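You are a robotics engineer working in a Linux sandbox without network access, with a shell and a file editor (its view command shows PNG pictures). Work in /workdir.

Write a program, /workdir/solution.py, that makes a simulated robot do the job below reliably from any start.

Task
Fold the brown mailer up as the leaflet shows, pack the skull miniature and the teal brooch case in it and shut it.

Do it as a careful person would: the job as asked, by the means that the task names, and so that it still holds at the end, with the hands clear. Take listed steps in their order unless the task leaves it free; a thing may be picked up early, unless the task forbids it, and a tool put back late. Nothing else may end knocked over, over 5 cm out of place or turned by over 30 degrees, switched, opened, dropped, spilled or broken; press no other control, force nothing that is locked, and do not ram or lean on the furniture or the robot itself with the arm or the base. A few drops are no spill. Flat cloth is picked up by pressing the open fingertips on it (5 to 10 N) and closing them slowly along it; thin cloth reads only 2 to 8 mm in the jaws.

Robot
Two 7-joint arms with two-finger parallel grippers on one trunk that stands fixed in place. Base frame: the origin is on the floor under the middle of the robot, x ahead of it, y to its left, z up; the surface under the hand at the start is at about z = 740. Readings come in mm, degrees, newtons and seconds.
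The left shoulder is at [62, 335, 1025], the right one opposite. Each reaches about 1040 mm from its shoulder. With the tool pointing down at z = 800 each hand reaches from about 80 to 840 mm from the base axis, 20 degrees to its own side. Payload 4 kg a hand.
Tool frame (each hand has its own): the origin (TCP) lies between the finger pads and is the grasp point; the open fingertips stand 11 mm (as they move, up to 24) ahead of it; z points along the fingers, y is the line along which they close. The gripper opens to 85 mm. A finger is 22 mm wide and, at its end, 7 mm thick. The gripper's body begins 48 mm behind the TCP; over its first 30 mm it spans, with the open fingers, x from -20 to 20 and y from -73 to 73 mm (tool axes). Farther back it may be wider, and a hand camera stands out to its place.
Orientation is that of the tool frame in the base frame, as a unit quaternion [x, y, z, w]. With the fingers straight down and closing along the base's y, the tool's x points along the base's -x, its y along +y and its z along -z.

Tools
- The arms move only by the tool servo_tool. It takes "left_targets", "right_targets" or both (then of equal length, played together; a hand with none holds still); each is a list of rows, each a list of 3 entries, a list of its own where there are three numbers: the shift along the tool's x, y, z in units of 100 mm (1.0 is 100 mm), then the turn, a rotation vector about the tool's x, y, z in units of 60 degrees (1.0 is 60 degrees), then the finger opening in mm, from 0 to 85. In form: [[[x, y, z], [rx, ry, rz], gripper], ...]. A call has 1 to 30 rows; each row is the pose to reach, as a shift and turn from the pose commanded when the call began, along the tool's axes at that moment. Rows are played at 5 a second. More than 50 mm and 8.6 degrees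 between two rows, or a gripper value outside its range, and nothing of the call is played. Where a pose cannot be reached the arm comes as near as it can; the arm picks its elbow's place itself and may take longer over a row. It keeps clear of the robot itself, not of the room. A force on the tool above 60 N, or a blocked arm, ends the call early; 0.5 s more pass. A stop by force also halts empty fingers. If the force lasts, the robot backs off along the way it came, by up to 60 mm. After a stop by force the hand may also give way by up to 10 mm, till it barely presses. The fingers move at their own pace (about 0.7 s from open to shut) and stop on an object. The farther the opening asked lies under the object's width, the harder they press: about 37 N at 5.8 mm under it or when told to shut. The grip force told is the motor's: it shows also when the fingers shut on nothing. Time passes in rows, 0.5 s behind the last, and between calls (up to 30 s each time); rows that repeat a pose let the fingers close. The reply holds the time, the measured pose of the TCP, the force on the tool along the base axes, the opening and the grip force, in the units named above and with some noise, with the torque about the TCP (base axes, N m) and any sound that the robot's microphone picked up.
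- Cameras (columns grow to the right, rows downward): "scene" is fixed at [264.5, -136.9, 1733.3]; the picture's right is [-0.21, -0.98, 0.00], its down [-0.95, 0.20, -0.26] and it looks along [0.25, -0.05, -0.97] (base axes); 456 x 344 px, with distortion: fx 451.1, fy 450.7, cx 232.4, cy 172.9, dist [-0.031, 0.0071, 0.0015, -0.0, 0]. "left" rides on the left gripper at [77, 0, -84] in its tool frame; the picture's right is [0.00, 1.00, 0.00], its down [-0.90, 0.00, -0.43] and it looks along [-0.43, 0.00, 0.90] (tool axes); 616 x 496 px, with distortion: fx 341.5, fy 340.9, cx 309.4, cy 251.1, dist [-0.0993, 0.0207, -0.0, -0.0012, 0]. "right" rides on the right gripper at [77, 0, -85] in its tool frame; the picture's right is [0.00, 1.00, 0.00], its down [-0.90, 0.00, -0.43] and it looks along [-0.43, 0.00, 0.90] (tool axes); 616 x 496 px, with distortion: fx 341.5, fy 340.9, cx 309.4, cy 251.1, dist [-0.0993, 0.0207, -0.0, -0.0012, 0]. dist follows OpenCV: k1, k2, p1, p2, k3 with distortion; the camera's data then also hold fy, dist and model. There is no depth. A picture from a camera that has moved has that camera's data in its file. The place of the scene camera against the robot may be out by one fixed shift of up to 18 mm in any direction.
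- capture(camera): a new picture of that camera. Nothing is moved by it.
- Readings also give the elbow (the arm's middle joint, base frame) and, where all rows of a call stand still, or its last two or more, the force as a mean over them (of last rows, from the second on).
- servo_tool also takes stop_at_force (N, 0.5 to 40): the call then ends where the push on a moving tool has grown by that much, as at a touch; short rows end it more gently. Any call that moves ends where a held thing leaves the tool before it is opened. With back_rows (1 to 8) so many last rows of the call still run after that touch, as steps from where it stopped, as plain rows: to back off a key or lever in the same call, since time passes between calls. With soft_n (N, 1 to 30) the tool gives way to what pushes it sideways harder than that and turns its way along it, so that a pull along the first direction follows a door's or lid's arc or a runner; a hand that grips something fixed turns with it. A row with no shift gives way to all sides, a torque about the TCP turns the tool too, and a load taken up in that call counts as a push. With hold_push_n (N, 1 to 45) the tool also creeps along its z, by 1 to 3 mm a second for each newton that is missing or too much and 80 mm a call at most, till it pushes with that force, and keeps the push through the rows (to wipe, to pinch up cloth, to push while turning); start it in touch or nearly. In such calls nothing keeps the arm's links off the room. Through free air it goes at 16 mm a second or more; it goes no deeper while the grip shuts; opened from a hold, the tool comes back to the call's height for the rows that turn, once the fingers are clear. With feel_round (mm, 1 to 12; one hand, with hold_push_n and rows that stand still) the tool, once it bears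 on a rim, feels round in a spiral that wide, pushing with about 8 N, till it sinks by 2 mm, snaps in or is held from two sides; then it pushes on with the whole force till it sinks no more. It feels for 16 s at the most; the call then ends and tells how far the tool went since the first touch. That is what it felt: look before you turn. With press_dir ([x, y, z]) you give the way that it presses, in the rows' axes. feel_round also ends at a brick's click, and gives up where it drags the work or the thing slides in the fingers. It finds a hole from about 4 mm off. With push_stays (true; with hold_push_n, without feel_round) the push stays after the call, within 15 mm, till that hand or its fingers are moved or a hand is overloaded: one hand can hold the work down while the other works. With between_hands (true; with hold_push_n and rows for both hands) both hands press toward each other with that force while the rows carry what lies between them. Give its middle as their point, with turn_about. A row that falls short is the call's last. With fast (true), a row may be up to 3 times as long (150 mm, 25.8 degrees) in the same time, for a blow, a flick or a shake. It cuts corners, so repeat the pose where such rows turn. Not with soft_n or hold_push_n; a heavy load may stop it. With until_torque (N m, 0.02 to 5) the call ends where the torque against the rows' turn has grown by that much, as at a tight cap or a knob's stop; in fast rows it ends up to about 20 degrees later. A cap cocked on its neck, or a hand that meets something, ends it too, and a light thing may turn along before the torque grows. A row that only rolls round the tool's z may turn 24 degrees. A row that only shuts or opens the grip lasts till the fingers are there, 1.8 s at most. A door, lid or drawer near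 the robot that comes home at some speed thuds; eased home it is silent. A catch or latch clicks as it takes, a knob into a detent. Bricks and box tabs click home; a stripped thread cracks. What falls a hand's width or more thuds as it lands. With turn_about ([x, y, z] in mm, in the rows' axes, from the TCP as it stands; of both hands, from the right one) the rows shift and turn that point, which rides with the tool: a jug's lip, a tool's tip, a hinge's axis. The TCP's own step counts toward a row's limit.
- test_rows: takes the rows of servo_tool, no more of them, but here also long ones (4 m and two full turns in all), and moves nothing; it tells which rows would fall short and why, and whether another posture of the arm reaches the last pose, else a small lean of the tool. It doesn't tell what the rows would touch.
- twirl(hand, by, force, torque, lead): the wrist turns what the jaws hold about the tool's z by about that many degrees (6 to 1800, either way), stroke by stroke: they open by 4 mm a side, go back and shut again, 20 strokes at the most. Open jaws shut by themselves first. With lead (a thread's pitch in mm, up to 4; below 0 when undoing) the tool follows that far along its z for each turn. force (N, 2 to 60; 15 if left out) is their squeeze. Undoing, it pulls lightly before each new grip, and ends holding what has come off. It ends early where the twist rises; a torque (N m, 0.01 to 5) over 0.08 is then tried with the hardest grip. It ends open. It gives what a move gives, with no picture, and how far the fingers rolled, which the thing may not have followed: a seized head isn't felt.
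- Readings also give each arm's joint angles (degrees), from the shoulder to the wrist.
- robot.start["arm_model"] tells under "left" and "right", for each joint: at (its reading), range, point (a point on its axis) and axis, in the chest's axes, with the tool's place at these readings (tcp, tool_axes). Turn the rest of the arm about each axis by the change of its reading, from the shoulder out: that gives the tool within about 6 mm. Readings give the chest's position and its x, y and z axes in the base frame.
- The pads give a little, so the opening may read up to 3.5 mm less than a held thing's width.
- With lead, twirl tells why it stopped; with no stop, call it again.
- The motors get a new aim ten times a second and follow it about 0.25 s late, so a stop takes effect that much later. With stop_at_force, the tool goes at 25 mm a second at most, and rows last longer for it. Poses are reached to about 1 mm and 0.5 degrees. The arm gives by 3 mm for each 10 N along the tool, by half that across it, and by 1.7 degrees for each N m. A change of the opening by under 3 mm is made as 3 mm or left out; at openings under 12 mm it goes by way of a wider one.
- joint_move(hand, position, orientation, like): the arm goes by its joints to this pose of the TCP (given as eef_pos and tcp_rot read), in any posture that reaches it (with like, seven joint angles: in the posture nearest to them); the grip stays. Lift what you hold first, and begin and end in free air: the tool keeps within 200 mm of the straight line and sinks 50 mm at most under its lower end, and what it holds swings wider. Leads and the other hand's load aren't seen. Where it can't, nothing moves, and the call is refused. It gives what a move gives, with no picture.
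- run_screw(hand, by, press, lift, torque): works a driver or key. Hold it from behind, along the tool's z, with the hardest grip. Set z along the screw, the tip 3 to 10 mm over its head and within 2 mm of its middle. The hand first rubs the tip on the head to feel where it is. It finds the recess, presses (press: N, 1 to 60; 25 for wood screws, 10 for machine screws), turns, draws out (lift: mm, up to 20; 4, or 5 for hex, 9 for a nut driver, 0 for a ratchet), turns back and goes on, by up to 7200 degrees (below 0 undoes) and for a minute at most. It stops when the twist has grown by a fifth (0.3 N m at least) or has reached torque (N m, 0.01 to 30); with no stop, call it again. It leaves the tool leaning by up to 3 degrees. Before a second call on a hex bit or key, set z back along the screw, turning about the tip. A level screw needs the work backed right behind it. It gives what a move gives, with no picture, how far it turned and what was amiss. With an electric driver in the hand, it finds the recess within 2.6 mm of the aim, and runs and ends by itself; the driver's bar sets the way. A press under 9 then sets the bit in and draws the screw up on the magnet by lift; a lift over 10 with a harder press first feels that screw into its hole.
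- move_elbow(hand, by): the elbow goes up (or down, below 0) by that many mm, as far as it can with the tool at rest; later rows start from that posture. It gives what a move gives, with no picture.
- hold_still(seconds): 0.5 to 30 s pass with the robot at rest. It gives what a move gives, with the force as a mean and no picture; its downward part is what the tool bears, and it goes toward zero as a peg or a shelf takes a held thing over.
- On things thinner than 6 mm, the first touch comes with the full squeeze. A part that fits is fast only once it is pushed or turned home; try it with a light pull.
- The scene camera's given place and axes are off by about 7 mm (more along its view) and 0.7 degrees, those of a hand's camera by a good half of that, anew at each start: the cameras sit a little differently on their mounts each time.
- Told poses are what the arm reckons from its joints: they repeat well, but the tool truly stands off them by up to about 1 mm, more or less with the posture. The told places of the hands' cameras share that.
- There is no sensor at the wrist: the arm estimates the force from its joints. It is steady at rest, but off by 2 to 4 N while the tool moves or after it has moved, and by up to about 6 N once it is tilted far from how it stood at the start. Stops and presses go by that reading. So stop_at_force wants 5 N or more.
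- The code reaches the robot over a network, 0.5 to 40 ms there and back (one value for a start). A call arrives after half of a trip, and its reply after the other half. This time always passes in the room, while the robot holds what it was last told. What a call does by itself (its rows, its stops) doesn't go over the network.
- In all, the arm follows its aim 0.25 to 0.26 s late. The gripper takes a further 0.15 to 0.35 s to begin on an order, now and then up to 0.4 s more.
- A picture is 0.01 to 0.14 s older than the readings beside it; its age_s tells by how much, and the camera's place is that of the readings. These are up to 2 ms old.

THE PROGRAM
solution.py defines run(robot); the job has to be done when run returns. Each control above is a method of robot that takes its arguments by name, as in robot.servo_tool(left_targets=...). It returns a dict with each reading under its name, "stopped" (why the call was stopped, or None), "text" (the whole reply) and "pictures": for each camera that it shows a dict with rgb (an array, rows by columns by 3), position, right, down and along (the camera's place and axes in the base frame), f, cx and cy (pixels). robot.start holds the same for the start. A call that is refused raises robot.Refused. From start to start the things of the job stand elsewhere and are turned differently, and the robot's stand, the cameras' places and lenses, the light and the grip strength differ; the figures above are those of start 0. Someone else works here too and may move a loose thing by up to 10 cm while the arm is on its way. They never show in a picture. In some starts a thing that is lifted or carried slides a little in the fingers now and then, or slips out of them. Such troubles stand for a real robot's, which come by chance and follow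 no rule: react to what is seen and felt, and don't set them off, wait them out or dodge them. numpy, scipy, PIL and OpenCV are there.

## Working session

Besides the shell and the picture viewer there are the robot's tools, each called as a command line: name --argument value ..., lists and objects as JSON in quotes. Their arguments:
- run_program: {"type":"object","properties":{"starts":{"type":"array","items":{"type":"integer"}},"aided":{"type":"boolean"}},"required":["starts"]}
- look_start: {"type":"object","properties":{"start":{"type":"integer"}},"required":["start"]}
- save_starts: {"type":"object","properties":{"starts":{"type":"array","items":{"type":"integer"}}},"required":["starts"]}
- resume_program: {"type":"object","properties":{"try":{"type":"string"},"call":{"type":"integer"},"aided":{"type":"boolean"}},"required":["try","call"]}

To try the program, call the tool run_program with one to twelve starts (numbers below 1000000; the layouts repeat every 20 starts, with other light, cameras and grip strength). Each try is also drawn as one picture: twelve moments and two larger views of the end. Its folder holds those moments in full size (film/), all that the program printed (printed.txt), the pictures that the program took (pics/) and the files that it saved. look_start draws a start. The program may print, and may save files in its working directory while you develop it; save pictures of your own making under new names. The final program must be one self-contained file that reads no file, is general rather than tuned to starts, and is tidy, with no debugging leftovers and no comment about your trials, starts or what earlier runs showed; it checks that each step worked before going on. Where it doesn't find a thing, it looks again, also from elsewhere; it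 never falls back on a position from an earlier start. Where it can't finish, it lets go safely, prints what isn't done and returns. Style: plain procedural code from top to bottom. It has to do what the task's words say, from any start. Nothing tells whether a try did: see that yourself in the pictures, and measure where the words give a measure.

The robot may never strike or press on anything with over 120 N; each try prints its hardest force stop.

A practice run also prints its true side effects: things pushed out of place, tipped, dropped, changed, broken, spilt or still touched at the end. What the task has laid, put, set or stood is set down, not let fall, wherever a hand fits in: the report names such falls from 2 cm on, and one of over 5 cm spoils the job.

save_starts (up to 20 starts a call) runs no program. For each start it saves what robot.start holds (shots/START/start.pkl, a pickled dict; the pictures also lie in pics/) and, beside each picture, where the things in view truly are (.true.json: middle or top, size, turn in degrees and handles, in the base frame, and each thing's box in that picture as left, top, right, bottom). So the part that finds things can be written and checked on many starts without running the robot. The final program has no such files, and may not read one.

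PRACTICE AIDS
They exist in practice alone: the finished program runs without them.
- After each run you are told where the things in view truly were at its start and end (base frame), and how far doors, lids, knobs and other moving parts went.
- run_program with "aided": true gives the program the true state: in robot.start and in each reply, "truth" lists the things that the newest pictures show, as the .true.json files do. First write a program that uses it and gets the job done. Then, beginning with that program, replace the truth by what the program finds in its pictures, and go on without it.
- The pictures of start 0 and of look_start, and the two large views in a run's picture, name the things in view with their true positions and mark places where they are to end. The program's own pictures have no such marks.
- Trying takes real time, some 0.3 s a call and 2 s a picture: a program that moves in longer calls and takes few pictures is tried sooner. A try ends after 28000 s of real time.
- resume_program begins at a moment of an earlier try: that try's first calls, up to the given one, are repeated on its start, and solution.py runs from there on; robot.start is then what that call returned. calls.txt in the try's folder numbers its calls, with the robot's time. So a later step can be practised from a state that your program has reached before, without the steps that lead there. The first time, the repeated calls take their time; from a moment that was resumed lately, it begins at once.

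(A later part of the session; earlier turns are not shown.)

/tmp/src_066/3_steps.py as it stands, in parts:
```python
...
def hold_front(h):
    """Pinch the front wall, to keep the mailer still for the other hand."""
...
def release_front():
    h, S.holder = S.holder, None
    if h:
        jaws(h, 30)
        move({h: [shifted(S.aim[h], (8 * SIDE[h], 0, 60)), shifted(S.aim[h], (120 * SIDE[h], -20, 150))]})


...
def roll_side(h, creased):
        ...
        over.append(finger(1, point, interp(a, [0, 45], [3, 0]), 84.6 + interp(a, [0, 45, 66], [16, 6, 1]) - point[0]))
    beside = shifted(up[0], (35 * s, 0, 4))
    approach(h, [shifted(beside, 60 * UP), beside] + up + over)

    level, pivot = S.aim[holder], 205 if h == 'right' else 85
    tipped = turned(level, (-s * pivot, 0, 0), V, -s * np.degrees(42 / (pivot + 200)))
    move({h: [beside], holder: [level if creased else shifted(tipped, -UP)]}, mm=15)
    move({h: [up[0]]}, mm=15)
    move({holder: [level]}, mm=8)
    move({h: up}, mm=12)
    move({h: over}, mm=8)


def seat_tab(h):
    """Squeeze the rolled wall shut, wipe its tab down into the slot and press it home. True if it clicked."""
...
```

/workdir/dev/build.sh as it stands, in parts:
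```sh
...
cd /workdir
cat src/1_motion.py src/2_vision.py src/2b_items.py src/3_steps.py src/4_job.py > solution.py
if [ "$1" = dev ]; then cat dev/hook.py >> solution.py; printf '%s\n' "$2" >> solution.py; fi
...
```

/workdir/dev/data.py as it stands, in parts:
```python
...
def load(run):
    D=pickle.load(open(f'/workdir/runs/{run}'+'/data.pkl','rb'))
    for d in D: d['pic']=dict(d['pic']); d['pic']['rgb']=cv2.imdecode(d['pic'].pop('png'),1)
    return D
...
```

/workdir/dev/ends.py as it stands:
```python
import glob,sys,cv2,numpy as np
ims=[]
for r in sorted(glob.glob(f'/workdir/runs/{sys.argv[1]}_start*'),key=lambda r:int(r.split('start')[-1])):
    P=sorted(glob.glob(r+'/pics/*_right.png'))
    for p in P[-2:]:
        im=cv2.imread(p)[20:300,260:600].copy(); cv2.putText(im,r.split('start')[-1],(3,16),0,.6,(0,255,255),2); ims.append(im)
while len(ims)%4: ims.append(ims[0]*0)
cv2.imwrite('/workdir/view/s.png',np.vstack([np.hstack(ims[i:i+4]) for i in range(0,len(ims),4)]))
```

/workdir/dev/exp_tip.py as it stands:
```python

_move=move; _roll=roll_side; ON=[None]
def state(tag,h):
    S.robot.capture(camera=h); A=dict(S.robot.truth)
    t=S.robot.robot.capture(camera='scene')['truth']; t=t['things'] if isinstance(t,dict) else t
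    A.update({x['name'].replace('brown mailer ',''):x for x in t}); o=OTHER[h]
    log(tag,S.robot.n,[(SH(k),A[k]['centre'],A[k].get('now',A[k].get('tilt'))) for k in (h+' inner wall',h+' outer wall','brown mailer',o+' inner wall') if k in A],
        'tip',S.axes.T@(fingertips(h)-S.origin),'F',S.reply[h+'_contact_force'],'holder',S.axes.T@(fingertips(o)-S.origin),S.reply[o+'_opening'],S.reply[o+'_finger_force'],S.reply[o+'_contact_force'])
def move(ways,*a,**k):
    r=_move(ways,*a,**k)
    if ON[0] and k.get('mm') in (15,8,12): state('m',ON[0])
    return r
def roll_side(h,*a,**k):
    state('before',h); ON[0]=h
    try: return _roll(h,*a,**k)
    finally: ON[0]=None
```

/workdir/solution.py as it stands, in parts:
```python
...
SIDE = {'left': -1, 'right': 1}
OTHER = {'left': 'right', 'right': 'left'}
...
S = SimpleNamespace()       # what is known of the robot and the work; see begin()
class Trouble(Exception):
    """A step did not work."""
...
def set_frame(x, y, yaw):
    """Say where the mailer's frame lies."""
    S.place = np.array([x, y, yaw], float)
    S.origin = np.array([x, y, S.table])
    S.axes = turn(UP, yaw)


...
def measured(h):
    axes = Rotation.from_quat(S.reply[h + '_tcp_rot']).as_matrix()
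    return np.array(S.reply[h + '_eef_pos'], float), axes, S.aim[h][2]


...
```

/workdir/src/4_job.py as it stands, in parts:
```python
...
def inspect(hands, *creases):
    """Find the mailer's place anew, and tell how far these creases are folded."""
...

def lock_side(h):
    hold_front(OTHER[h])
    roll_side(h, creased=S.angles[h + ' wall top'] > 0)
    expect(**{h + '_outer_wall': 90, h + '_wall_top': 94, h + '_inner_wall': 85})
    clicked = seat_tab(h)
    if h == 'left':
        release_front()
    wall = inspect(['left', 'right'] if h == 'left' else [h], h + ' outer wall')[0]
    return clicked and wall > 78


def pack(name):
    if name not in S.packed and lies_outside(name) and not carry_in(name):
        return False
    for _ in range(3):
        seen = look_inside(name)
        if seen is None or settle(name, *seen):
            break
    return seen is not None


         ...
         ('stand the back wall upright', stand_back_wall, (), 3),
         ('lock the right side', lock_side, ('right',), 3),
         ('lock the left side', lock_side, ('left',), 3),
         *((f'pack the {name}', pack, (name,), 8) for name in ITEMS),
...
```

View /workdir/runs/068_start14666/film.png

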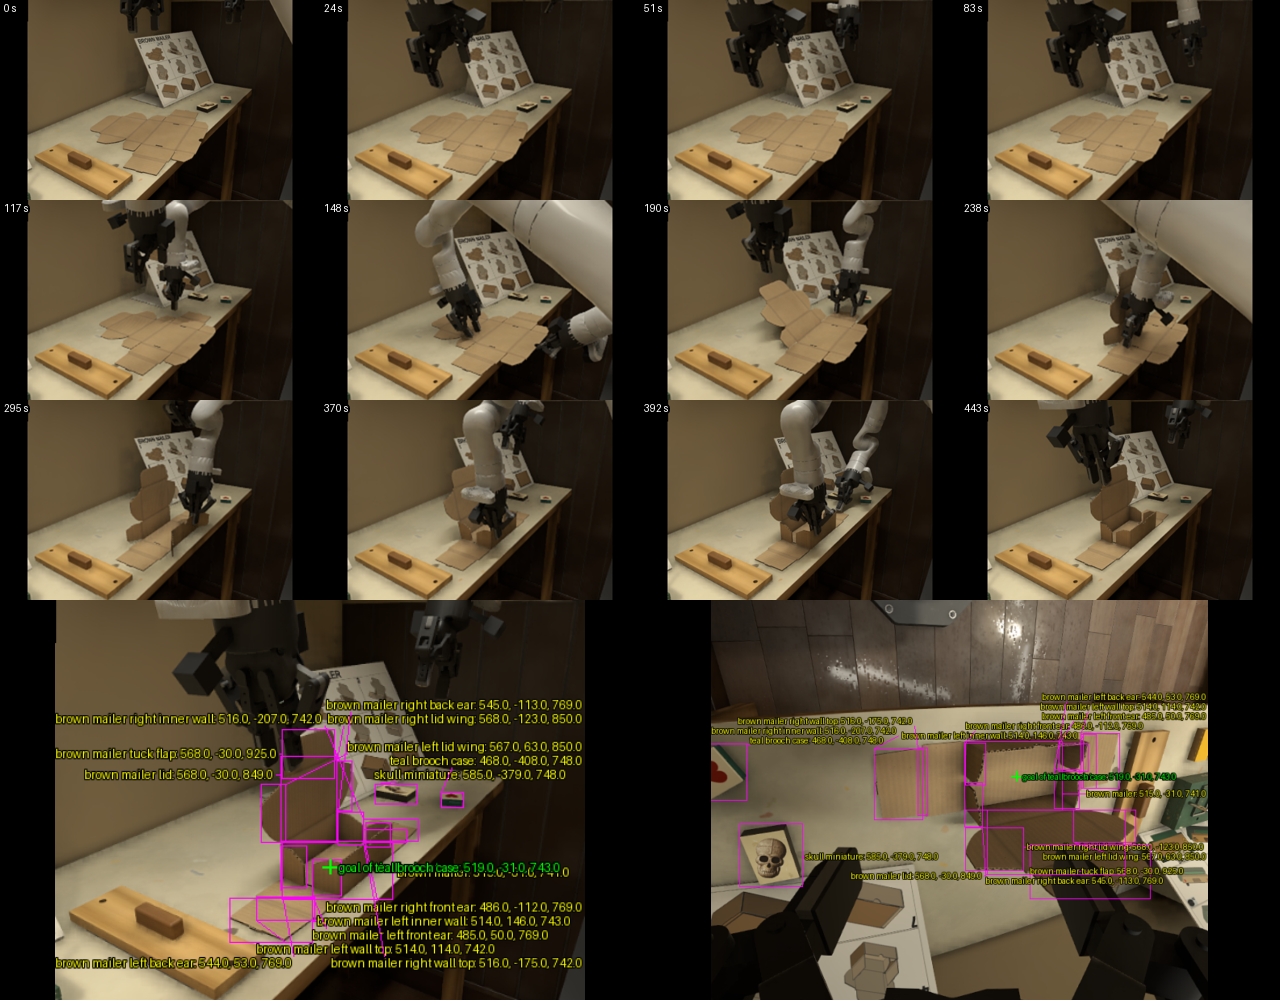

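```bash
cd /workdir; cat dev/calls.py; cat dev/hook.py; python - <<'E'
import pickle
c=pickle.load(open('runs/067_start14666/calls.pkl','rb'))
print(type(c),len(c)); print(str(c[186])[:1500])
E
sed -n 180,196p runs/067_start14666/calls.txt
```

```text
import pickle,glob,numpy as np,sys
np.set_printoptions(precision=1,suppress=True,linewidth=200)
run=f'/workdir/runs/{sys.argv[1]}'
C=pickle.load(open(run+'/calls.pkl','rb')); a,b=int(sys.argv[2]),int(sys.argv[3])
for n,tag,name,kw,r in C:
    if a<=n<=b:
        hs=[h for h in('left','right') if h+'_targets' in kw or kw.get('hand')==h]
        o=' '.join(f"{h[0]}[{len(kw.get(h+'_targets',[]))}] {np.array(r[h+'_eef_pos'])} F{np.array(r[h+'_contact_force']).round()} g{r[h+'_opening']}" for h in hs)
        print(n,tag,name[:5],r['t'],o,{k:v for k,v in kw.items() if k in('stop_at_force','hold_push_n')} or '', 'STOP' if r['stopped'] else '')

# ======== development hook
import pickle, os, sys, time, traceback
np.set_printoptions(precision=1, suppress=True, linewidth=200)
class Proxy:
    def __init__(s, robot): s.robot=robot; s.start=robot.start; s.Refused=robot.Refused; s.n=0; s.truth={}
    def __getattr__(s, name):
        f=getattr(s.robot,name)
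        def call(**kw):
            try: r=f(**kw)
            except s.Refused as e: log('  REFUSED',name,e); raise
            s.n+=1
            if 'truth' in r:
                t=r['truth']; t=t['things'] if isinstance(t,dict) else t
                if name=='capture': s.truth={x['name'].replace('brown mailer ',''):x for x in t}; TRUE.update(s.truth)
            ex=[l for l in r['text'].split('\n') if not l.startswith(('t:','left_','right_','chest','head pan','stops so far','left joints allow','right joints allow')) and 'changed by as much' not in l and ('held thing' not in l or 'pack' in TAG[0] or 'room' in TAG[0]) and l.strip()]
            if 'stop_at_force' in kw: ex=[l for l in ex if not l.startswith('stopped')]
            if ex and name!='capture': log('  !',s.n,[l[:150] for l in ex])
            if name!='capture': CALLS.append((s.n,TAG[0],name,kw,{k:v for k,v in r.items() if k not in('pictures','truth')}))
            if name=='capture':
                h=kw['camera']
                DATA.append(dict(n=s.n,tag=TAG[0],h=h,pic=r['pictures'][h],truth=s.truth,place=S.place.copy(),angles=dict(S.angles),mount=dict(S.mount),tints=[*S.tints[h]],
                    tcp={k:(S.reply[k+'_eef_pos'],S.reply[k+'_tcp_rot'],S.reply[k+'_opening']) for k in SIDE}))
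            return r
        return call
CALLS=[]; DATA=[]; TAG=['']; TRUE={}
def log(*a):
    with open('log.txt','a') as f: print(*a,file=f)
SH=lambda n:''.join(w[0] for w in n.split()).upper()
def dump():
    for d in DATA:
        if 'rgb' in d['pic']:
            d['pic']=dict(d['pic']); d['pic']['png']=cv2.imencode('.png',d['pic'].pop('rgb'))[1]
    pickle.dump(CALLS,open('calls.pkl','wb')); pickle.dump(DATA,open('data.pkl','wb'))
T0=time.time()
_attempt,_inspect,_find_item,_run,_fit,_measure,_pick=attempt,inspect,find_item,run,fit_outline,measure_table,pick_up
class Done(BaseException): pass
def attempt(what,step,arguments,tries):
    TAG[0]=name=[w for w,s,a,_ in STEPS if s is step and a==arguments][0]
    if name==STOP: raise Done()
    pickle.dump({k:v for k,v in vars(S).items() if k not in('robot','reply')},open(f'state_{S.robot.n}.pkl','wb'))
    log('==',name,'call',S.robot.n,'t',S.reply['t'],'clock',round(time.time()-T0))
    def logged(*a):
        try: ok=step(*a)
        except Trouble as e: log('  TROUBLE',S.robot.n,e); raise
        if not ok: log('  FAILED',S.robot.n); print('check failed:',name)
        return ok
    return _attempt(what,logged,arguments,tries)
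AG=[]
def fit_outline(*a,**k):
    r=_fit(*a,**k); AG.append(int(r[1])); return r
def terr():
    m=TRUE.get('brown mailer'); return '' if m is None else wrap(S.place-(*m['centre'][:2],m['yaw']))
def inspect(hands,*creases):
    TRUE.clear(); AG.clear(); r=_inspect(hands,*creases); A={k.replace('lid wing','wing'):v['now'] for k,v in TRUE.items() if 'now' in v}
    log('   ',S.robot.n,S.place,terr(),AG,' '.join(f"{SH(k)}={S.angles[k]:.0f}/{A.get(k,np.nan):.0f}" for k in creases)); return r
def measure_table(views):
    _measure(views); log('   ',S.place,terr(),AG,'edge',S.edge,'lane',S.lane)
_match=match_item; SC=[]
def match_item(view,name,middle,yaw,reach,step,*a):
    r=_match(view,name,middle,yaw,reach,step,*a)
    if step<1: SC.append(r[0])
    return r
def find_item(views,name,middle,reach,*a,**k):
    SC.clear(); p=_find_item(views,name,middle,reach,*a,**k); t=S.robot.truth.get(name)
    e='' if t is None else (t['centre'],t['yaw']) if p is None else np.r_[p[:2]-t['centre'][:2],wrap(p[2]-t['yaw'],90)]
    log('     ',S.robot.n,name[:5],reach,np.reshape(SC,(len(views),-1)).max(1).round(2).tolist().__repr__() if 0 else ' '.join(f'{x:.2f}' for x in np.reshape(SC,(len(views),-1)).max(1)),p,e); return p
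def pick_up(*a):
    r=_pick(*a); log('      picked',S.robot.n,r,S.reply['right_opening']); return r
_settle=settle
def settle(name,place,height):
    t,m=S.robot.truth.get(name),S.robot.truth.get('brown mailer')
    if t and m: log('      lies',S.robot.n,(np.array(t['centre'])-m['centre'])@turn(UP,m['yaw']),'seen',(place[:2]-S.place[:2])@S.axes[:2,:2],'yaw',wrap(t['yaw']-m['yaw'],90))
    return _settle(name,place,height)
_set=set_down
def set_down(name,pose,gap):
    S.robot.capture(camera='right'); t=S.robot.truth.get(name); p,R,_=measured('right')
    if t: log('      in hand',S.robot.n,R.T@(np.array(t['centre'])-p),'tilt',t.get('tilt'),'yaw',t['yaw'])
    _set(name,pose,gap)
STOP=None; RESUME=None; AFTER=''
def run(robot):
    global begin,STEPS
    robot=Proxy(robot)
    if RESUME:
        def begin(robot):
            S.lost_at=np.zeros(2); S.pushing=dict.fromkeys(SIDE,False); vars(S).update(pickle.load(open(RESUME[0],'rb'))); S.robot=robot; S.reply=robot.start
            for h in SIDE:
                if step_count(S.aim[h],measured(h),8,5)>1: S.aim[h]=(*measured(h)[:2],min(85,S.reply[h+'_opening']))
            exec(AFTER)
        STEPS=STEPS[[w for w,*_ in STEPS].index(RESUME[1]):]
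    try: _run(robot)
    except Done: pass
    except Exception: print(TAG[0],traceback.format_exc()[-900:])
    log('end t',S.reply['t'],'clock',round(time.time()-T0)); dump()
180 381.8 s servo_tool
181 384.3 s servo_tool
182 386.6 s servo_tool
183 386.6 s capture
184 389.6 s servo_tool
185 390.9 s servo_tool
186 392.0 s servo_tool
187 392.9 s servo_tool
188 397.0 s servo_tool
189 402.3 s servo_tool
190 405.4 s servo_tool
191 407.5 s servo_tool
192 408.6 s servo_tool
193 411.8 s servo_tool
194 414.1 s servo_tool
195 415.2 s servo_tool
196 418.3 s servo_toolTraceback (most recent call last):
  File "<stdin>", line 2, in <module>
FileNotFoundError: [Errno 2] No such file or directory: 'runs/067_start14666/calls.pkl'
```

```bash
cd /workdir; python dev/ends.py 067; ls view/s.png
```

```text
view/s.png
```

View /workdir/view/s.png

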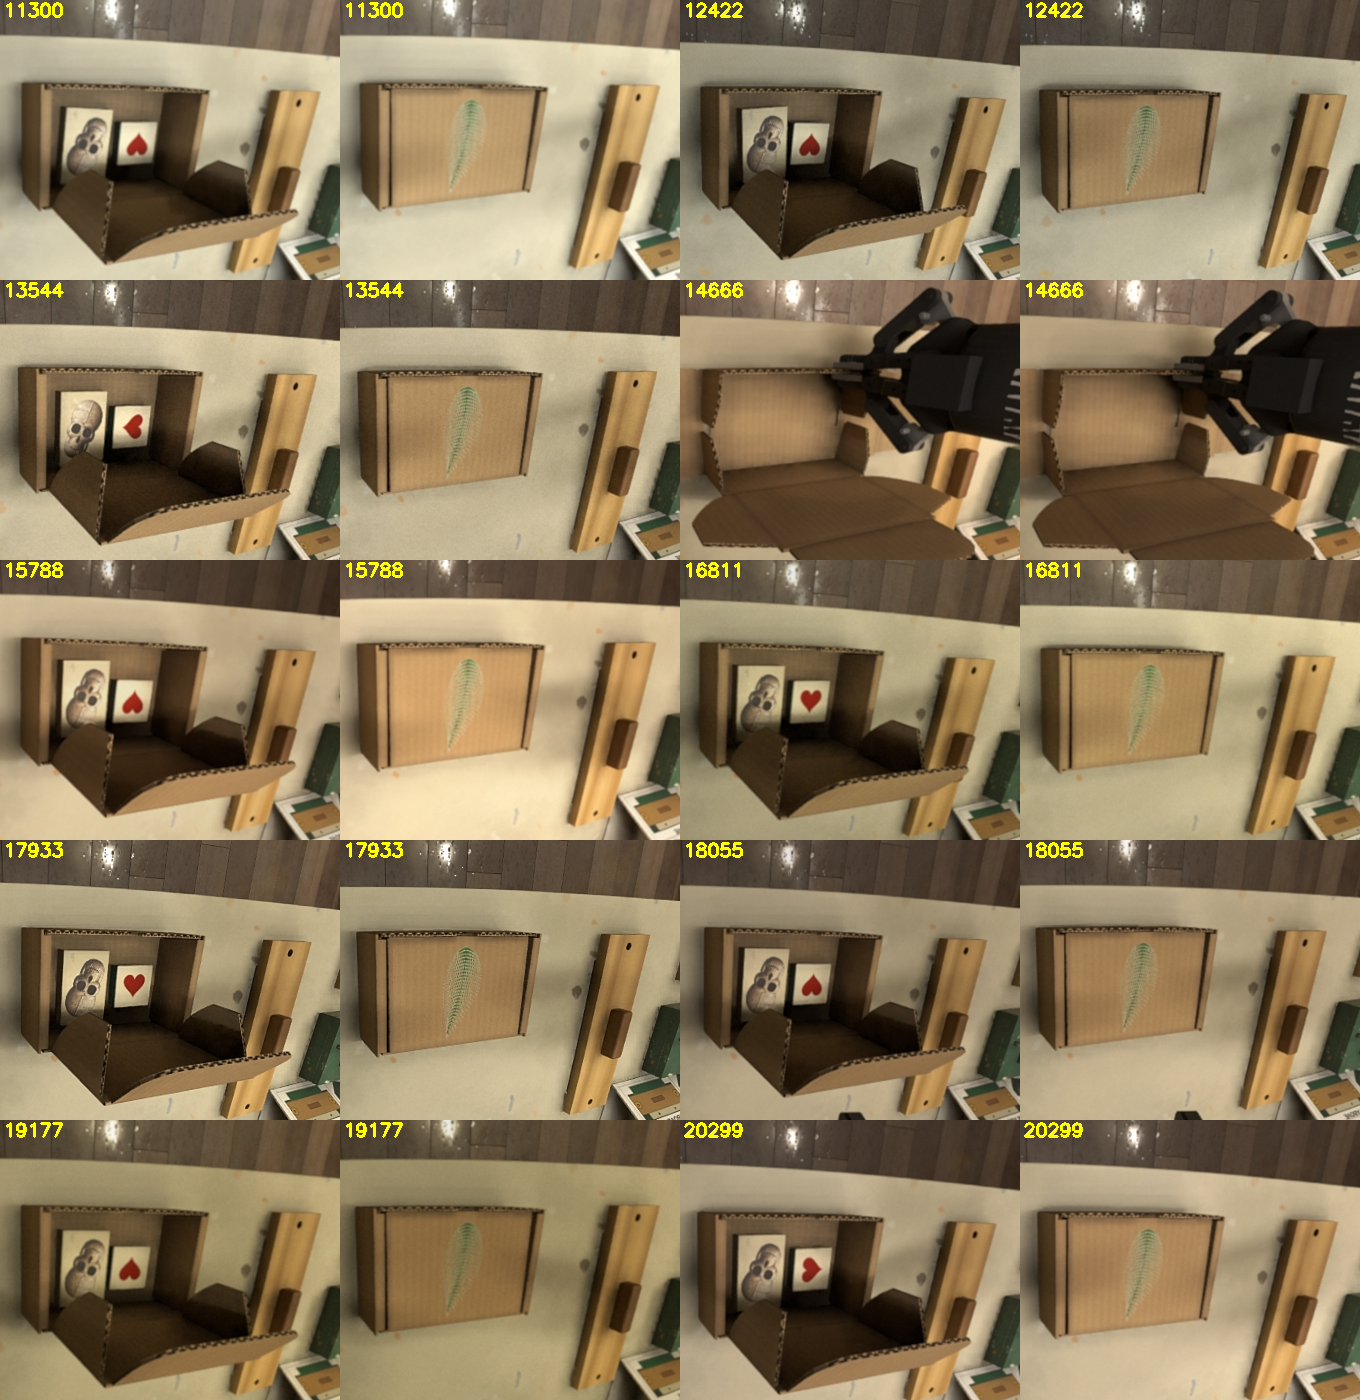

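```bash
cd /workdir; cat > /tmp/tipstat.py <<'E'
import pickle,glob,numpy as np
np.set_printoptions(precision=1,suppress=True,linewidth=200)
for f in sorted(glob.glob('runs/06*/calls.pkl')):
    C=pickle.load(open(f,'rb'))
    out=[]
    for i,(n,tag,name,kw,r) in enumerate(C):
        if tag.startswith('lock') and 'left_targets' in kw and 'right_targets' in kw:
            o='left' if 'right' in tag else 'right'
            if i+2>=len(C) or i==0: continue
            z0=C[i-1][4][o+'_eef_pos'][2]; r2=C[i+2][4]
            out.append(f"{o[0]} up {r[o+'_eef_pos'][2]-z0:.1f} back {r2[o+'_eef_pos'][2]-z0:.1f} Fz {r2[o+'_contact_force'][2]:.0f}")
    if out: print(f.split('/')[1],' | '.join(out))
E
python /tmp/tipstat.py
```

```text
060_start41 l up 14.4 back -0.1 Fz -4 | r up 3.5 back 0.3 Fz 2
060_start44 l up 14.4 back 0.4 Fz 3 | r up 3.9 back 0.7 Fz -1
060_start48 l up 14.3 back 0.1 Fz 1 | r up 3.9 back 0.6 Fz 2
060_start49 l up 14.1 back 0.1 Fz 2 | r up 3.7 back 0.2 Fz 1
060_start53 l up 13.2 back -0.4 Fz -2 | r up 3.6 back 0.3 Fz 6
060_start54 l up 14.5 back 0.4 Fz -0 | r up 3.6 back 0.2 Fz 2
060_start56 l up 14.1 back 0.0 Fz 1 | r up 3.5 back 0.3 Fz 0
060_start57 l up 14.5 back 0.2 Fz 1 | r up 4.0 back 0.8 Fz -2
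065_start60 l up 14.2 back 0.3 Fz 1 | r up 2.8 back -0.1 Fz -0
065_start62 l up 14.8 back 0.2 Fz -0 | r up 3.6 back 0.4 Fz 0
065_start65 l up 14.3 back 0.3 Fz -0 | r up 3.3 back -0.1 Fz 2
065_start67 l up 14.1 back -0.2 Fz 6 | r up 3.8 back 0.0 Fz 1
065_start71 l up 13.9 back 0.1 Fz 1 | r up 3.7 back 0.8 Fz -1
065_start75 l up 13.9 back 0.0 Fz 1 | r up 3.3 back 0.2 Fz 3
065_start78 l up 14.4 back 0.2 Fz 1 | r up 3.7 back 0.3 Fz 3
065_start79 l up 14.0 back 0.0 Fz 1 | r up 3.4 back 0.0 Fz -0
068_start14666 l up 14.5 back 11.9 Fz 23
```

```bash
cd /workdir; cp -r src /tmp/src_067; python - <<'E'
p='src/3_steps.py'; s=open(p).read()
old="""    move({holder: [level]}, mm=8)
"""
new="""    move({holder: [level]}, mm=8)
    if measured(holder)[0][2] > level[0][2] + 5:
        raise Trouble('the mailer slid in the fingers')
"""
assert s.count(old)==1; open(p,'w').write(s.replace(old,new))
p='src/4_job.py'; s=open(p).read()
old=s[s.index("def lock_side(h):"):s.index("def pack(name):")]
new='''def lock_side(h):
    outer, top, inner = (f'{h} {part}' for part in ('outer wall', 'wall top', 'inner wall'))
    hold_front(OTHER[h])
    roll_side(h, creased=S.angles[top] > 0)
    S.angles.update({outer: 90, top: 94, inner: 85})
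    clicked = seat_tab(h)
    if h == 'left':
        release_front()
    wall = inspect(['left', 'right'] if h == 'left' else [h], outer)[0]
    if wall < 12:
        S.angles.update({outer: 0, top: 0, inner: 0})
        raise Trouble('the side flap stayed flat')
    return clicked and wall > 78


'''
s=s.replace(old,new)
s=s.replace("lock_side, ('right',), 3)","lock_side, ('right',), 5)").replace("lock_side, ('left',), 3)","lock_side, ('left',), 5)")
open(p,'w').write(s)
E
cat > /tmp/after2.txt <<'E'
AFTER="""S.lane=-36;set_frame(516,-33,-90);S.tints={h:[] for h in SIDE};S.mount={h:np.zeros(6) for h in SIDE};S.aim['left']=(*measured('left')[:2],0)"""
RESUME=('/workdir/runs/065_start60/state_175.pkl','lock the right side')
E
dev/r.sh 065_start60 175 'lock the right side' 'pack the teal brooch case' exp_tip.py "$(cat /tmp/after2.txt)"; tail -5 solution.py
```

```text
    state('before',h); ON[0]=h
    try: return _roll(h,*a,**k)
    finally: ON[0]=None
AFTER="""S.lane=-36;set_frame(516,-33,-90);S.tints={h:[] for h in SIDE};S.mount={h:np.zeros(6) for h in SIDE};S.aim['left']=(*measured('left')[:2],0)"""
RESUME=('/workdir/runs/065_start60/state_175.pkl','lock the right side')
```

resume_program --try "067_start14666" --call 183 --aided true

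```text
start 14666: the program ran to its end; ended at 591 s after 157 calls; force stops 0; side effects: none; picture: runs/069_start14666/film.png
truly, at the start (base frame, mm): brown mailer middle [514.0, -21.0, 741.0], turned -78.0 degrees; skull miniature middle [500.0, -289.0, 748.0], turned 171.0 degrees; brown mailer inside top [518.0, -20.0, 743.0], turned -78.0 degrees; teal brooch case middle [468.0, -408.0, 748.0], turned 24.0 degrees; brown mailer left back ear middle [570.0, 95.0, 741.0], turned to 0.0 degrees (shut 90.0, open 0.0); brown mailer left outer wall middle [491.0, 89.0, 741.0], turned to -0.0 degrees (shut 90.0, open 0.0); brown mailer back wall middle [593.0, -5.0, 741.0], turned to -0.0 degrees (shut 90.0, open 0.0); brown mailer left wall top middle [484.0, 121.0, 741.0], turned to -0.0 degrees (shut 90.0, open 0.0); brown mailer left inner wall middle [478.0, 152.0, 741.0], turned to -0.0 degrees (shut 90.0, open 0.0); brown mailer left lid wing middle [651.0, 102.0, 741.0], turned to 0.0 degrees (shut 90.0, open 0.0); brown mailer left front ear middle [415.0, 63.0, 741.0], turned to -0.0 degrees (shut 90.0, open 0.0); brown mailer lid middle [670.0, 11.0, 741.0], turned to -0.0 degrees (shut 90.0, open 0.0); brown mailer front wall middle [435.0, -37.0, 741.0], turned to 0.0 degrees (shut 90.0, open 0.0); brown mailer right back ear middle [612.0, -105.0, 741.0], turned to 0.0 degrees (shut 90.0, open 0.0); brown mailer right outer wall middle [536.0, -131.0, 741.0], turned to -0.0 degrees (shut 90.0, open 0.0); brown mailer right inner wall middle [549.0, -194.0, 741.0], turned to -0.0 degrees (shut 90.0, open 0.0)
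truly, at the end (base frame, mm): brown mailer middle [517.0, -29.0, 741.0], turned -89.0 degrees; skull miniature middle [585.0, -379.0, 748.0], turned 90.0 degrees; brown mailer inside top [521.0, -29.0, 743.0], turned -89.0 degrees; teal brooch case middle [468.0, -408.0, 748.0], turned 24.0 degrees; brown mailer right lid wing middle [570.0, -122.0, 850.0], turned to 1.1 degrees (shut 90.0, open 0.0); brown mailer left lid wing middle [568.0, 64.0, 850.0], turned to 1.0 degrees (shut 90.0, open 0.0); brown mailer tuck flap middle [570.0, -29.0, 925.0], turned to -0.0 degrees (shut 90.0, open 0.0); brown mailer right wall top middle [518.0, -109.0, 799.0], turned to 91.5 degrees (shut 90.0, open 0.0); brown mailer left inner wall middle [516.0, 147.0, 743.0], turned to 0.7 degrees (shut 90.0, open 0.0); brown mailer right front ear middle [489.0, -110.0, 769.0], turned to 89.4 degrees (shut 90.0, open 0.0); brown mailer left front ear middle [488.0, 51.0, 769.0], turned to 87.6 degrees (shut 90.0, open 0.0); brown mailer right outer wall middle [518.0, -113.0, 771.0], turned to 89.5 degrees (shut 90.0, open 0.0); brown mailer right inner wall middle [518.0, -106.0, 771.0], turned to 87.8 degrees (shut 90.0, open 0.0); brown mailer left wall top middle [516.0, 116.0, 742.0], turned to 0.9 degrees (shut 90.0, open 0.0); brown mailer lid middle [570.0, -29.0, 849.0], turned to 0.5 degrees (shut 90.0, open 0.0); brown mailer left back ear middle [546.0, 55.0, 769.0], turned to 80.3 degrees (shut 90.0, open 0.0)
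truly, parts that move: brown mailer left back ear turns from 90 (shut) to 0 (open) degrees: 0 at the start, 0 to 80.5 on the way, 80.3 at the end; brown mailer left outer wall turns from 90 (shut) to 0 (open) degrees: -0 at the start, -0 to 3.1 on the way, 0.5 at the end; brown mailer back wall turns from 90 (shut) to 0 (open) degrees: -0 at the start, -0 to 90.4 on the way, 89.4 at the end; brown mailer left wall top turns from 90 (shut) to 0 (open) degrees: -0 at the start, -0 to 1.1 on the way, 0.9 at the end; brown mailer left inner wall turns from 90 (shut) to 0 (open) degrees: -0 at the start, -0 to 0.8 on the way, 0.7 at the end; brown mailer left lid wing turns from 90 (shut) to 0 (open) degrees: 0 at the start, 0 to 1.2 on the way, 1 at the end; brown mailer left front ear turns from 90 (shut) to 0 (open) degrees: -0 at the start, -0 to 87.8 on the way, 87.6 at the end; brown mailer lid turns from 90 (shut) to 0 (open) degrees: -0 at the start, -0 to 1.3 on the way, 0.5 at the end
Trouble: the mailer slid in the fingers
Once more: lock the right side.
check failed: lock the right side
Once more: lock the right side.
check failed: lock the right side
Once more: lock the right side.
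check failed: lock the right side
Once more: lock the right side.
check failed: lock the right side
Not done: lock the right side, lock the left side, pack the teal brooch case, pack the skull miniature, bend the flaps of the lid, shut the lid.
```

```bash
cd /workdir; cut -c1-330 runs/069_start14666/log.txt; python dev/calls.py 069_start14666 15 70
```

```text
== lock the right side call 0 t 386.6 clock 1
before 1 [('BM', [512.0, -30.0, 742.0], 0), ('LIW', [512.0, 146.0, 742.0], -0.0)] tip [139.4   7.  240. ] F [1.0, 0.1, 1.6] holder [-49.8 -55.7  24.3] 2.7 24.7 [-1.3, 1.3, 1.1]
m 4 [('RIW', [513.0, -204.0, 744.0], 0.3), ('ROW', [513.0, -140.0, 743.0], 0.1), ('BM', [513.0, -27.0, 743.0], 1)] tip [226.2  -7.   14.8] F [-2.1, -1.7, 4.2] holder [-53.1 -54.8  39.5] 2.7 24.1 [-2.5, -1.6, -0.7]
m 6 [('RIW', [513.0, -204.0, 744.0], 0.3), ('ROW', [513.0, -140.0, 743.0], 0.1), ('BM', [513.0, -27.0, 743.0], 1)] tip [190.7  -7.5  11.3] F [2.4, -3.2, 3.3] holder [-53.2 -54.9  39.5] 2.7 24.0 [-2.4, -1.6, -0.7]
m 8 [('RIW', [514.0, -206.0, 742.0], 0.3), ('ROW', [514.0, -142.0, 742.0], 0.1), ('BM', [514.0, -30.0, 742.0], 0)] tip [191.   -7.9  11.6] F [2.3, -3.3, 3.2] holder [-50.9 -53.8  37.6] 2.7 24.6 [-7.1, 7.5, 24.3]
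  TROUBLE 8 the mailer slid in the fingers
    16 [517.  -26.5 -89.4] [3.  3.5 0.6] [131, 129] 
before 20 [('BM', [517.0, -30.0, 742.0], 0), ('LIW', [516.0, 146.0, 742.0], 0.1)] tip [ 50.9 -66.6 336.4] F [1.1, -1.1, 4.1] holder [-49.6 -51.3  24.6] 2.7 23.6 [-2.4, 1.6, -0.2]
m 23 [('RIW', [519.0, -203.0, 774.0], 0.2), ('ROW', [518.0, -140.0, 768.0], 0.1), ('BM', [517.0, -28.0, 757.0], 8), ('LIW', [516.0, 148.0, 746.0], 0.8)] tip [225.3  -7.   16.3] F [0.7, -0.4, 4.4] holder [-53.9 -51.   40. ] 2.7 23.7 [-2.3, 1.4, 0.5]
m 25 [('RIW', [519.0, -203.0, 780.0], 1.2), ('ROW', [518.0, -140.0, 769.0], 2.5), ('BM', [517.0, -28.0, 757.0], 8)] tip [190.7  -7.9  11.5] F [1.0, -2.8, 2.1] holder [-53.7 -50.8  40.5] 2.7 24.1 [-2.2, 2.5, 0.9]
m 27 [('RIW', [520.0, -201.0, 768.0], 6.1), ('ROW', [519.0, -141.0, 748.0], 12.2), ('BM', [518.0, -29.0, 742.0], 0)] tip [190.9  -7.8  11.6] F [0.6, -2.8, 1.7] holder [-50.1 -50.7  25.2] 2.7 24.1 [-1.1, 2.9, 0.7]
m 29 [('RIW', [518.0, -114.0, 834.0], 4.4), ('ROW', [518.0, -115.0, 771.0], 86.4), ('BM', [518.0, -30.0, 742.0], 0)] tip [ 94.5  -7.8 100.5] F [0.2, -1.7, 3.3] holder [-49.9 -50.9  25.5] 2.7 23.7 [0.3, 2.8, -0.3]
m 31 [('RIW', [518.0, -92.0, 773.0], 53.1), ('ROW', [518.0, -112.0, 771.0], 90.3), ('BM', [518.0, -29.0, 742.0], 0)] tip [71.2 -7.7 13.8] F [1.6, -2.1, 2.3] holder [-50.6 -50.9  25. ] 2.7 24.0 [-3.8, 4.0, 2.1]
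  ! 33 ['heard: click']
    42 [517.  -27.  -89.4] [-1.   2.   0.6] [69, 69] ROW=72/nan
  FAILED 42
before 43 [('RIW', [518.0, -106.0, 771.0], 84.5), ('BM', [518.0, -29.0, 742.0], 0), ('LIW', [517.0, 147.0, 745.0], 0.8)] tip [139.7  10.3 239.7] F [1.0, -2.7, 0.4] holder [-50.5 -50.7  25.1] 2.7 23.9 [-3.1, 1.5, 0.1]
m 46 [('RIW', [518.0, -106.0, 771.0], 84.5), ('ROW', [518.0, -113.0, 771.0], 89.5), ('BM', [518.0, -30.0, 742.0], 0)] tip [164.6  -7.4  20.1] F [1.9, -2.0, 3.9] holder [-50.4 -50.7  25.1] 2.7 23.9 [-2.8, 0.9, 0.3]
m 48 [('RIW', [518.0, -106.0, 771.0], 84.5), ('ROW', [518.0, -113.0, 771.0], 89.5), ('BM', [518.0, -30.0, 742.0], 0)] tip [129.   -7.   16.4] F [0.5, -0.7, 3.4] holder [-50.4 -50.7  25.1] 2.7 24.6 [-2.7, 0.6, 0.1]
m 50 [('RIW', [518.0, -106.0, 771.0], 84.5), ('ROW', [518.0, -113.0, 771.0], 89.5), ('BM', [518.0, -30.0, 742.0], 0)] tip [129.2  -7.   16.5] F [0.5, -0.6, 3.4] holder [-50.4 -50.7  25.1] 2.7 23.9 [-2.8, 0.6, 0.0]
m 52 [('RIW', [518.0, -106.0, 771.0], 84.7), ('ROW', [518.0, -113.0, 771.0], 89.8), ('BM', [518.0, -29.0, 742.0], 0)] tip [87.3 -6.9 57.3] F [1.6, -2.2, 4.1] holder [-50.7 -50.8  25. ] 2.7 23.6 [-3.3, 1.6, 0.2]
m 54 [('RIW', [518.0, -105.0, 771.0], 87.7), ('ROW', [518.0, -112.0, 771.0], 89.6), ('BM', [518.0, -29.0, 742.0], 0)] tip [71.1 -7.2 14.7] F [1.2, -1.8, 2.4] holder [-51.2 -50.8  25.2] 2.7 23.9 [-3.7, 4.8, 1.5]
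    69 [517.  -27.5 -89.4] [0.  2.5 0.6] [76, 64] ROW=72/nan
  FAILED 69
before 70 [('RIW', [518.0, -106.0, 771.0], 85.0), ('BM', [517.0, -30.0, 742.0], 0), ('LIW', [516.0, 147.0, 744.0], 0.7)] tip [138.8  10.  240.3] F [1.1, -1.4, 3.3] holder [-50.6 -51.1  25.2] 2.7 24.4 [-1.4, 1.5, 0.2]
m 73 [('RIW', [518.0, -106.0, 771.0], 85.0), ('ROW', [518.0, -113.0, 771.0], 89.5), ('BM', [517.0, -30.0, 742.0], 0)] tip [163.   -6.4  20.5] F [1.8, -1.7, 3.6] holder [-50.6 -51.2  25.2] 2.7 24.1 [-1.7, 1.1, 0.2]
m 75 [('RIW', [518.0, -106.0, 771.0], 85.0), ('ROW', [518.0, -113.0, 771.0], 89.5), ('BM', [517.0, -30.0, 742.0], 0)] tip [128.3  -7.   16.8] F [1.1, -2.4, 2.6] holder [-50.7 -51.2  25.2] 2.7 24.4 [-1.8, 1.0, 0.2]
m 77 [('RIW', [518.0, -106.0, 771.0], 85.0), ('ROW', [518.0, -113.0, 771.0], 89.5), ('BM', [517.0, -30.0, 742.0], 0)] tip [128.3  -6.7  16.7] F [1.1, -2.6, 3.0] holder [-50.8 -51.2  25.3] 2.7 23.9 [-1.9, 1.1, 0.3]
m 79 [('RIW', [518.0, -105.0, 771.0], 85.0), ('ROW', [518.0, -112.0, 771.0], 90.2), ('BM', [517.0, -29.0, 742.0], 0)] tip [86.2 -6.8 57. ] F [-0.3, -3.4, 4.9] holder [-51.2 -51.4  25.2] 2.7 23.8 [-2.8, 2.4, 0.7]
m 81 [('RIW', [518.0, -105.0, 771.0], 88.3), ('ROW', [518.0, -112.0, 771.0], 89.6), ('BM', [517.0, -28.0, 742.0], 0)] tip [70.6 -6.1 15. ] F [2.3, -0.8, 3.6] holder [-51.9 -51.2  25.4] 2.7 24.1 [-2.6, 5.3, 2.1]
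    96 [517.1 -30.9 -89.4] [ 0.1 -1.9 -0.4] [73, 74] ROW=90/nan
  FAILED 96
before 97 [('RIW', [518.0, -106.0, 771.0], 84.8), ('BM', [517.0, -29.0, 742.0], 0), ('LIW', [515.0, 147.0, 743.0], 0.7)] tip [136.   10.5 240.2] F [0.3, -0.3, 1.5] holder [-54.4 -51.3  24.9] 2.7 24.3 [-0.7, 1.3, 0.7]
m 100 [('RIW', [518.0, -106.0, 771.0], 84.8), ('ROW', [518.0, -113.0, 771.0], 89.5), ('BM', [517.0, -29.0, 742.0], 0)] tip [163.2  -6.5  20.1] F [-0.9, -0.9, 4.0] holder [-54.4 -51.2  24.9] 2.7 24.3 [-0.4, 2.0, -0.6]
m 102 [('RIW', [518.0, -106.0, 771.0], 84.8), ('ROW', [518.0, -113.0, 771.0], 89.5), ('BM', [517.0, -29.0, 742.0], 0)] tip [129.   -6.7  16.1] F [0.9, -1.4, 3.7] holder [-54.4 -51.3  24.9] 2.7 24.0 [-0.4, 2.4, -0.9]
m 104 [('RIW', [518.0, -106.0, 771.0], 84.8), ('ROW', [518.0, -113.0, 771.0], 89.5), ('BM', [517.0, -29.0, 742.0], 0)] tip [128.9  -6.6  16.2] F [0.9, -1.4, 3.7] holder [-54.4 -51.3  24.9] 2.7 24.3 [-0.3, 2.4, -0.8]
m 106 [('RIW', [518.0, -106.0, 771.0], 84.8), ('ROW', [518.0, -113.0, 771.0], 89.5), ('BM', [517.0, -29.0, 742.0], 0)] tip [85.8 -6.6 56.3] F [0.5, -2.8, 4.1] holder [-54.4 -51.3  24.9] 2.7 24.3 [-0.1, 2.6, -1.0]
m 108 [('RIW', [518.0, -106.0, 771.0], 84.9), ('ROW', [518.0, -113.0, 771.0], 89.5), ('BM', [517.0, -29.0, 742.0], 0)] tip [70.1 -6.5 14. ] F [-0.3, 0.6, 2.0] holder [-54.3 -51.2  24.9] 2.7 24.3 [-1.5, 2.1, 0.3]
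    123 [517.1 -31.3 -89.4] [ 0.1 -2.3 -0.4] [84, 96] ROW=90/nan
  FAILED 123
end t 590.6 clock 723
15 lock the right side servo 407.0 l[14] [526.2 111.3 990.3] F[-2.  3. -1.] g85.1  
17 lock the right side servo 411.1 l[17] [461.3  37.6 842.8] F[-1.  2. -0.] g36.5  
18 lock the right side servo 412.2 l[3] [466.2  27.8 788.1] F[-3.  2.  1.] g36.5  
19 lock the right side servo 413.6 l[4] [465.2  27.8 788.4] F[-2.  2. -0.] g2.7  
21 lock the right side servo 416.9 r[10] [ 512.7 -270.3  831.5] F[ 1. -1.  3.] g0.0  
22 lock the right side servo 418.2 l[4] [465.5  34.4 803.2] F[-2.  1.  0.] g2.7 r[4] [ 512.5 -269.9  772.5] F[ 1. -0.  4.] g0.0  
24 lock the right side servo 419.4 r[3] [ 511.3 -235.2  767.7] F[ 1. -3.  2.] g0.0  
26 lock the right side servo 420.3 l[2] [465.9  28.3 789. ] F[-1.  3.  1.] g2.7  
28 lock the right side servo 425.2 r[18] [ 510.4 -131.3  862.5] F[ 0. -2.  3.] g0.0  
30 lock the right side servo 431.1 r[24] [510.  -97.7 777.3] F[ 2. -2.  2.] g32.3  
32 lock the right side servo 434.2 r[13] [ 510.5 -108.   779. ] F[ 0. -2.  2.] g9.1  
33 lock the right side servo 436.3 r[8] [ 511.2 -108.2  773.2] F[-0. -3. 10.] g9.1  
34 lock the right side servo 437.4 r[3] [ 510.4 -107.2  770.7] F[ 1. -1.  3.] g13.3  
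35 lock the right side servo 439.4 r[5] [ 510.2 -104.7  834.9] F[ 2. -0.  2.] g0.0  
36 lock the right side servo 440.3 r[2] [ 510.2 -104.7  834.9] F[ 2. -0.  2.] g0.0  
37 lock the right side servo 442.8 r[10] [ 510.4 -103.4  822.5] F[-1.  1. 15.] g0.0  
38 lock the right side servo 444.1 r[4] [ 487.8 -197.   883.8] F[ 0. -1.  1.] g0.0  
39 lock the right side servo 446.8 r[6] [ 450.6 -326.   989.8] F[1. 1. 2.] g0.0  
40 lock the right side joint 449.1 r[0] [ 449.2 -220.7 1008.4] F[ 1. -0.  1.] g0.0  
41 lock the right side servo 450.4 r[3] [ 528.7 -170.4  990.2] F[ 1. -3.  0.] g85.1  
44 lock the right side servo 453.6 r[10] [ 511.8 -210.7  833.6] F[ 1. -2.  5.] g0.0  
45 lock the right side servo 455.1 l[4] [465.9  28.  788.9] F[-3.  1.  0.] g2.7 r[4] [ 511.5 -211.5  773.9] F[ 2. -2.  4.] g0.0  
47 lock the right side servo 456.2 r[3] [ 511.5 -175.9  770.2] F[ 0. -1.  3.] g0.0  
49 lock the right side servo 457.0 l[1] [465.9  28.  788.9] F[-3.  1.  0.] g2.7  
51 lock the right side servo 460.5 r[15] [ 511.2 -134.2  811.1] F[ 2. -2.  4.] g0.0  
53 lock the right side servo 465.5 r[22] [510.5 -98.1 778.3] F[ 1. -2.  2.] g31.9  
55 lock the right side servo 468.6 r[13] [ 511.  -108.2  779. ] F[ 1. -2.  2.] g9.1  
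56 lock the right side servo 470.7 r[8] [ 511.1 -108.2  778.9] F[-5. -5. 21.] g9.5  
57 lock the right side servo 471.8 r[3] [ 510.1 -107.7  770.6] F[ 1. -3.  3.] g12.9  
58 lock the right side servo 474.9 r[13] [ 510.7 -108.9  780.2] F[ 0. -4. -0.] g9.5  
59 lock the right side servo 477.2 r[9] [ 511.  -108.4  778.5] F[-3. -5. 20.] g9.5  
60 lock the right side servo 478.3 r[3] [ 510.6 -107.9  771.8] F[ 2. -2.  4.] g12.9  
61 lock the right side servo 481.4 r[13] [ 510.5 -108.6  775. ] F[-0. -3.  0.] g9.5  
62 lock the right side servo 483.4 r[7] [ 511.1 -108.2  772.9] F[-1. -4. 10.] g9.5  
63 lock the right side servo 484.5 r[3] [ 510.3 -107.8  771.2] F[ 0. -2.  2.] g13.3  
64 lock the right side servo 486.5 r[5] [ 510.8 -105.4  836.2] F[ 1. -1.  2.] g0.0  
65 lock the right side servo 487.4 r[2] [ 510.8 -105.5  836.2] F[ 1. -0.  2.] g0.0  
66 lock the right side servo 489.9 r[10] [ 510.7 -104.4  823.1] F[-2.  1. 15.] g0.0  
67 lock the right side servo 491.9 r[4] [ 489.  -196.3  884.5] F[-1. -2.  1.] g0.0  
68 lock the right side servo 494.0 r[7] [ 528.4 -170.   990.9] F[ 1. -1.  3.] g84.7  
```

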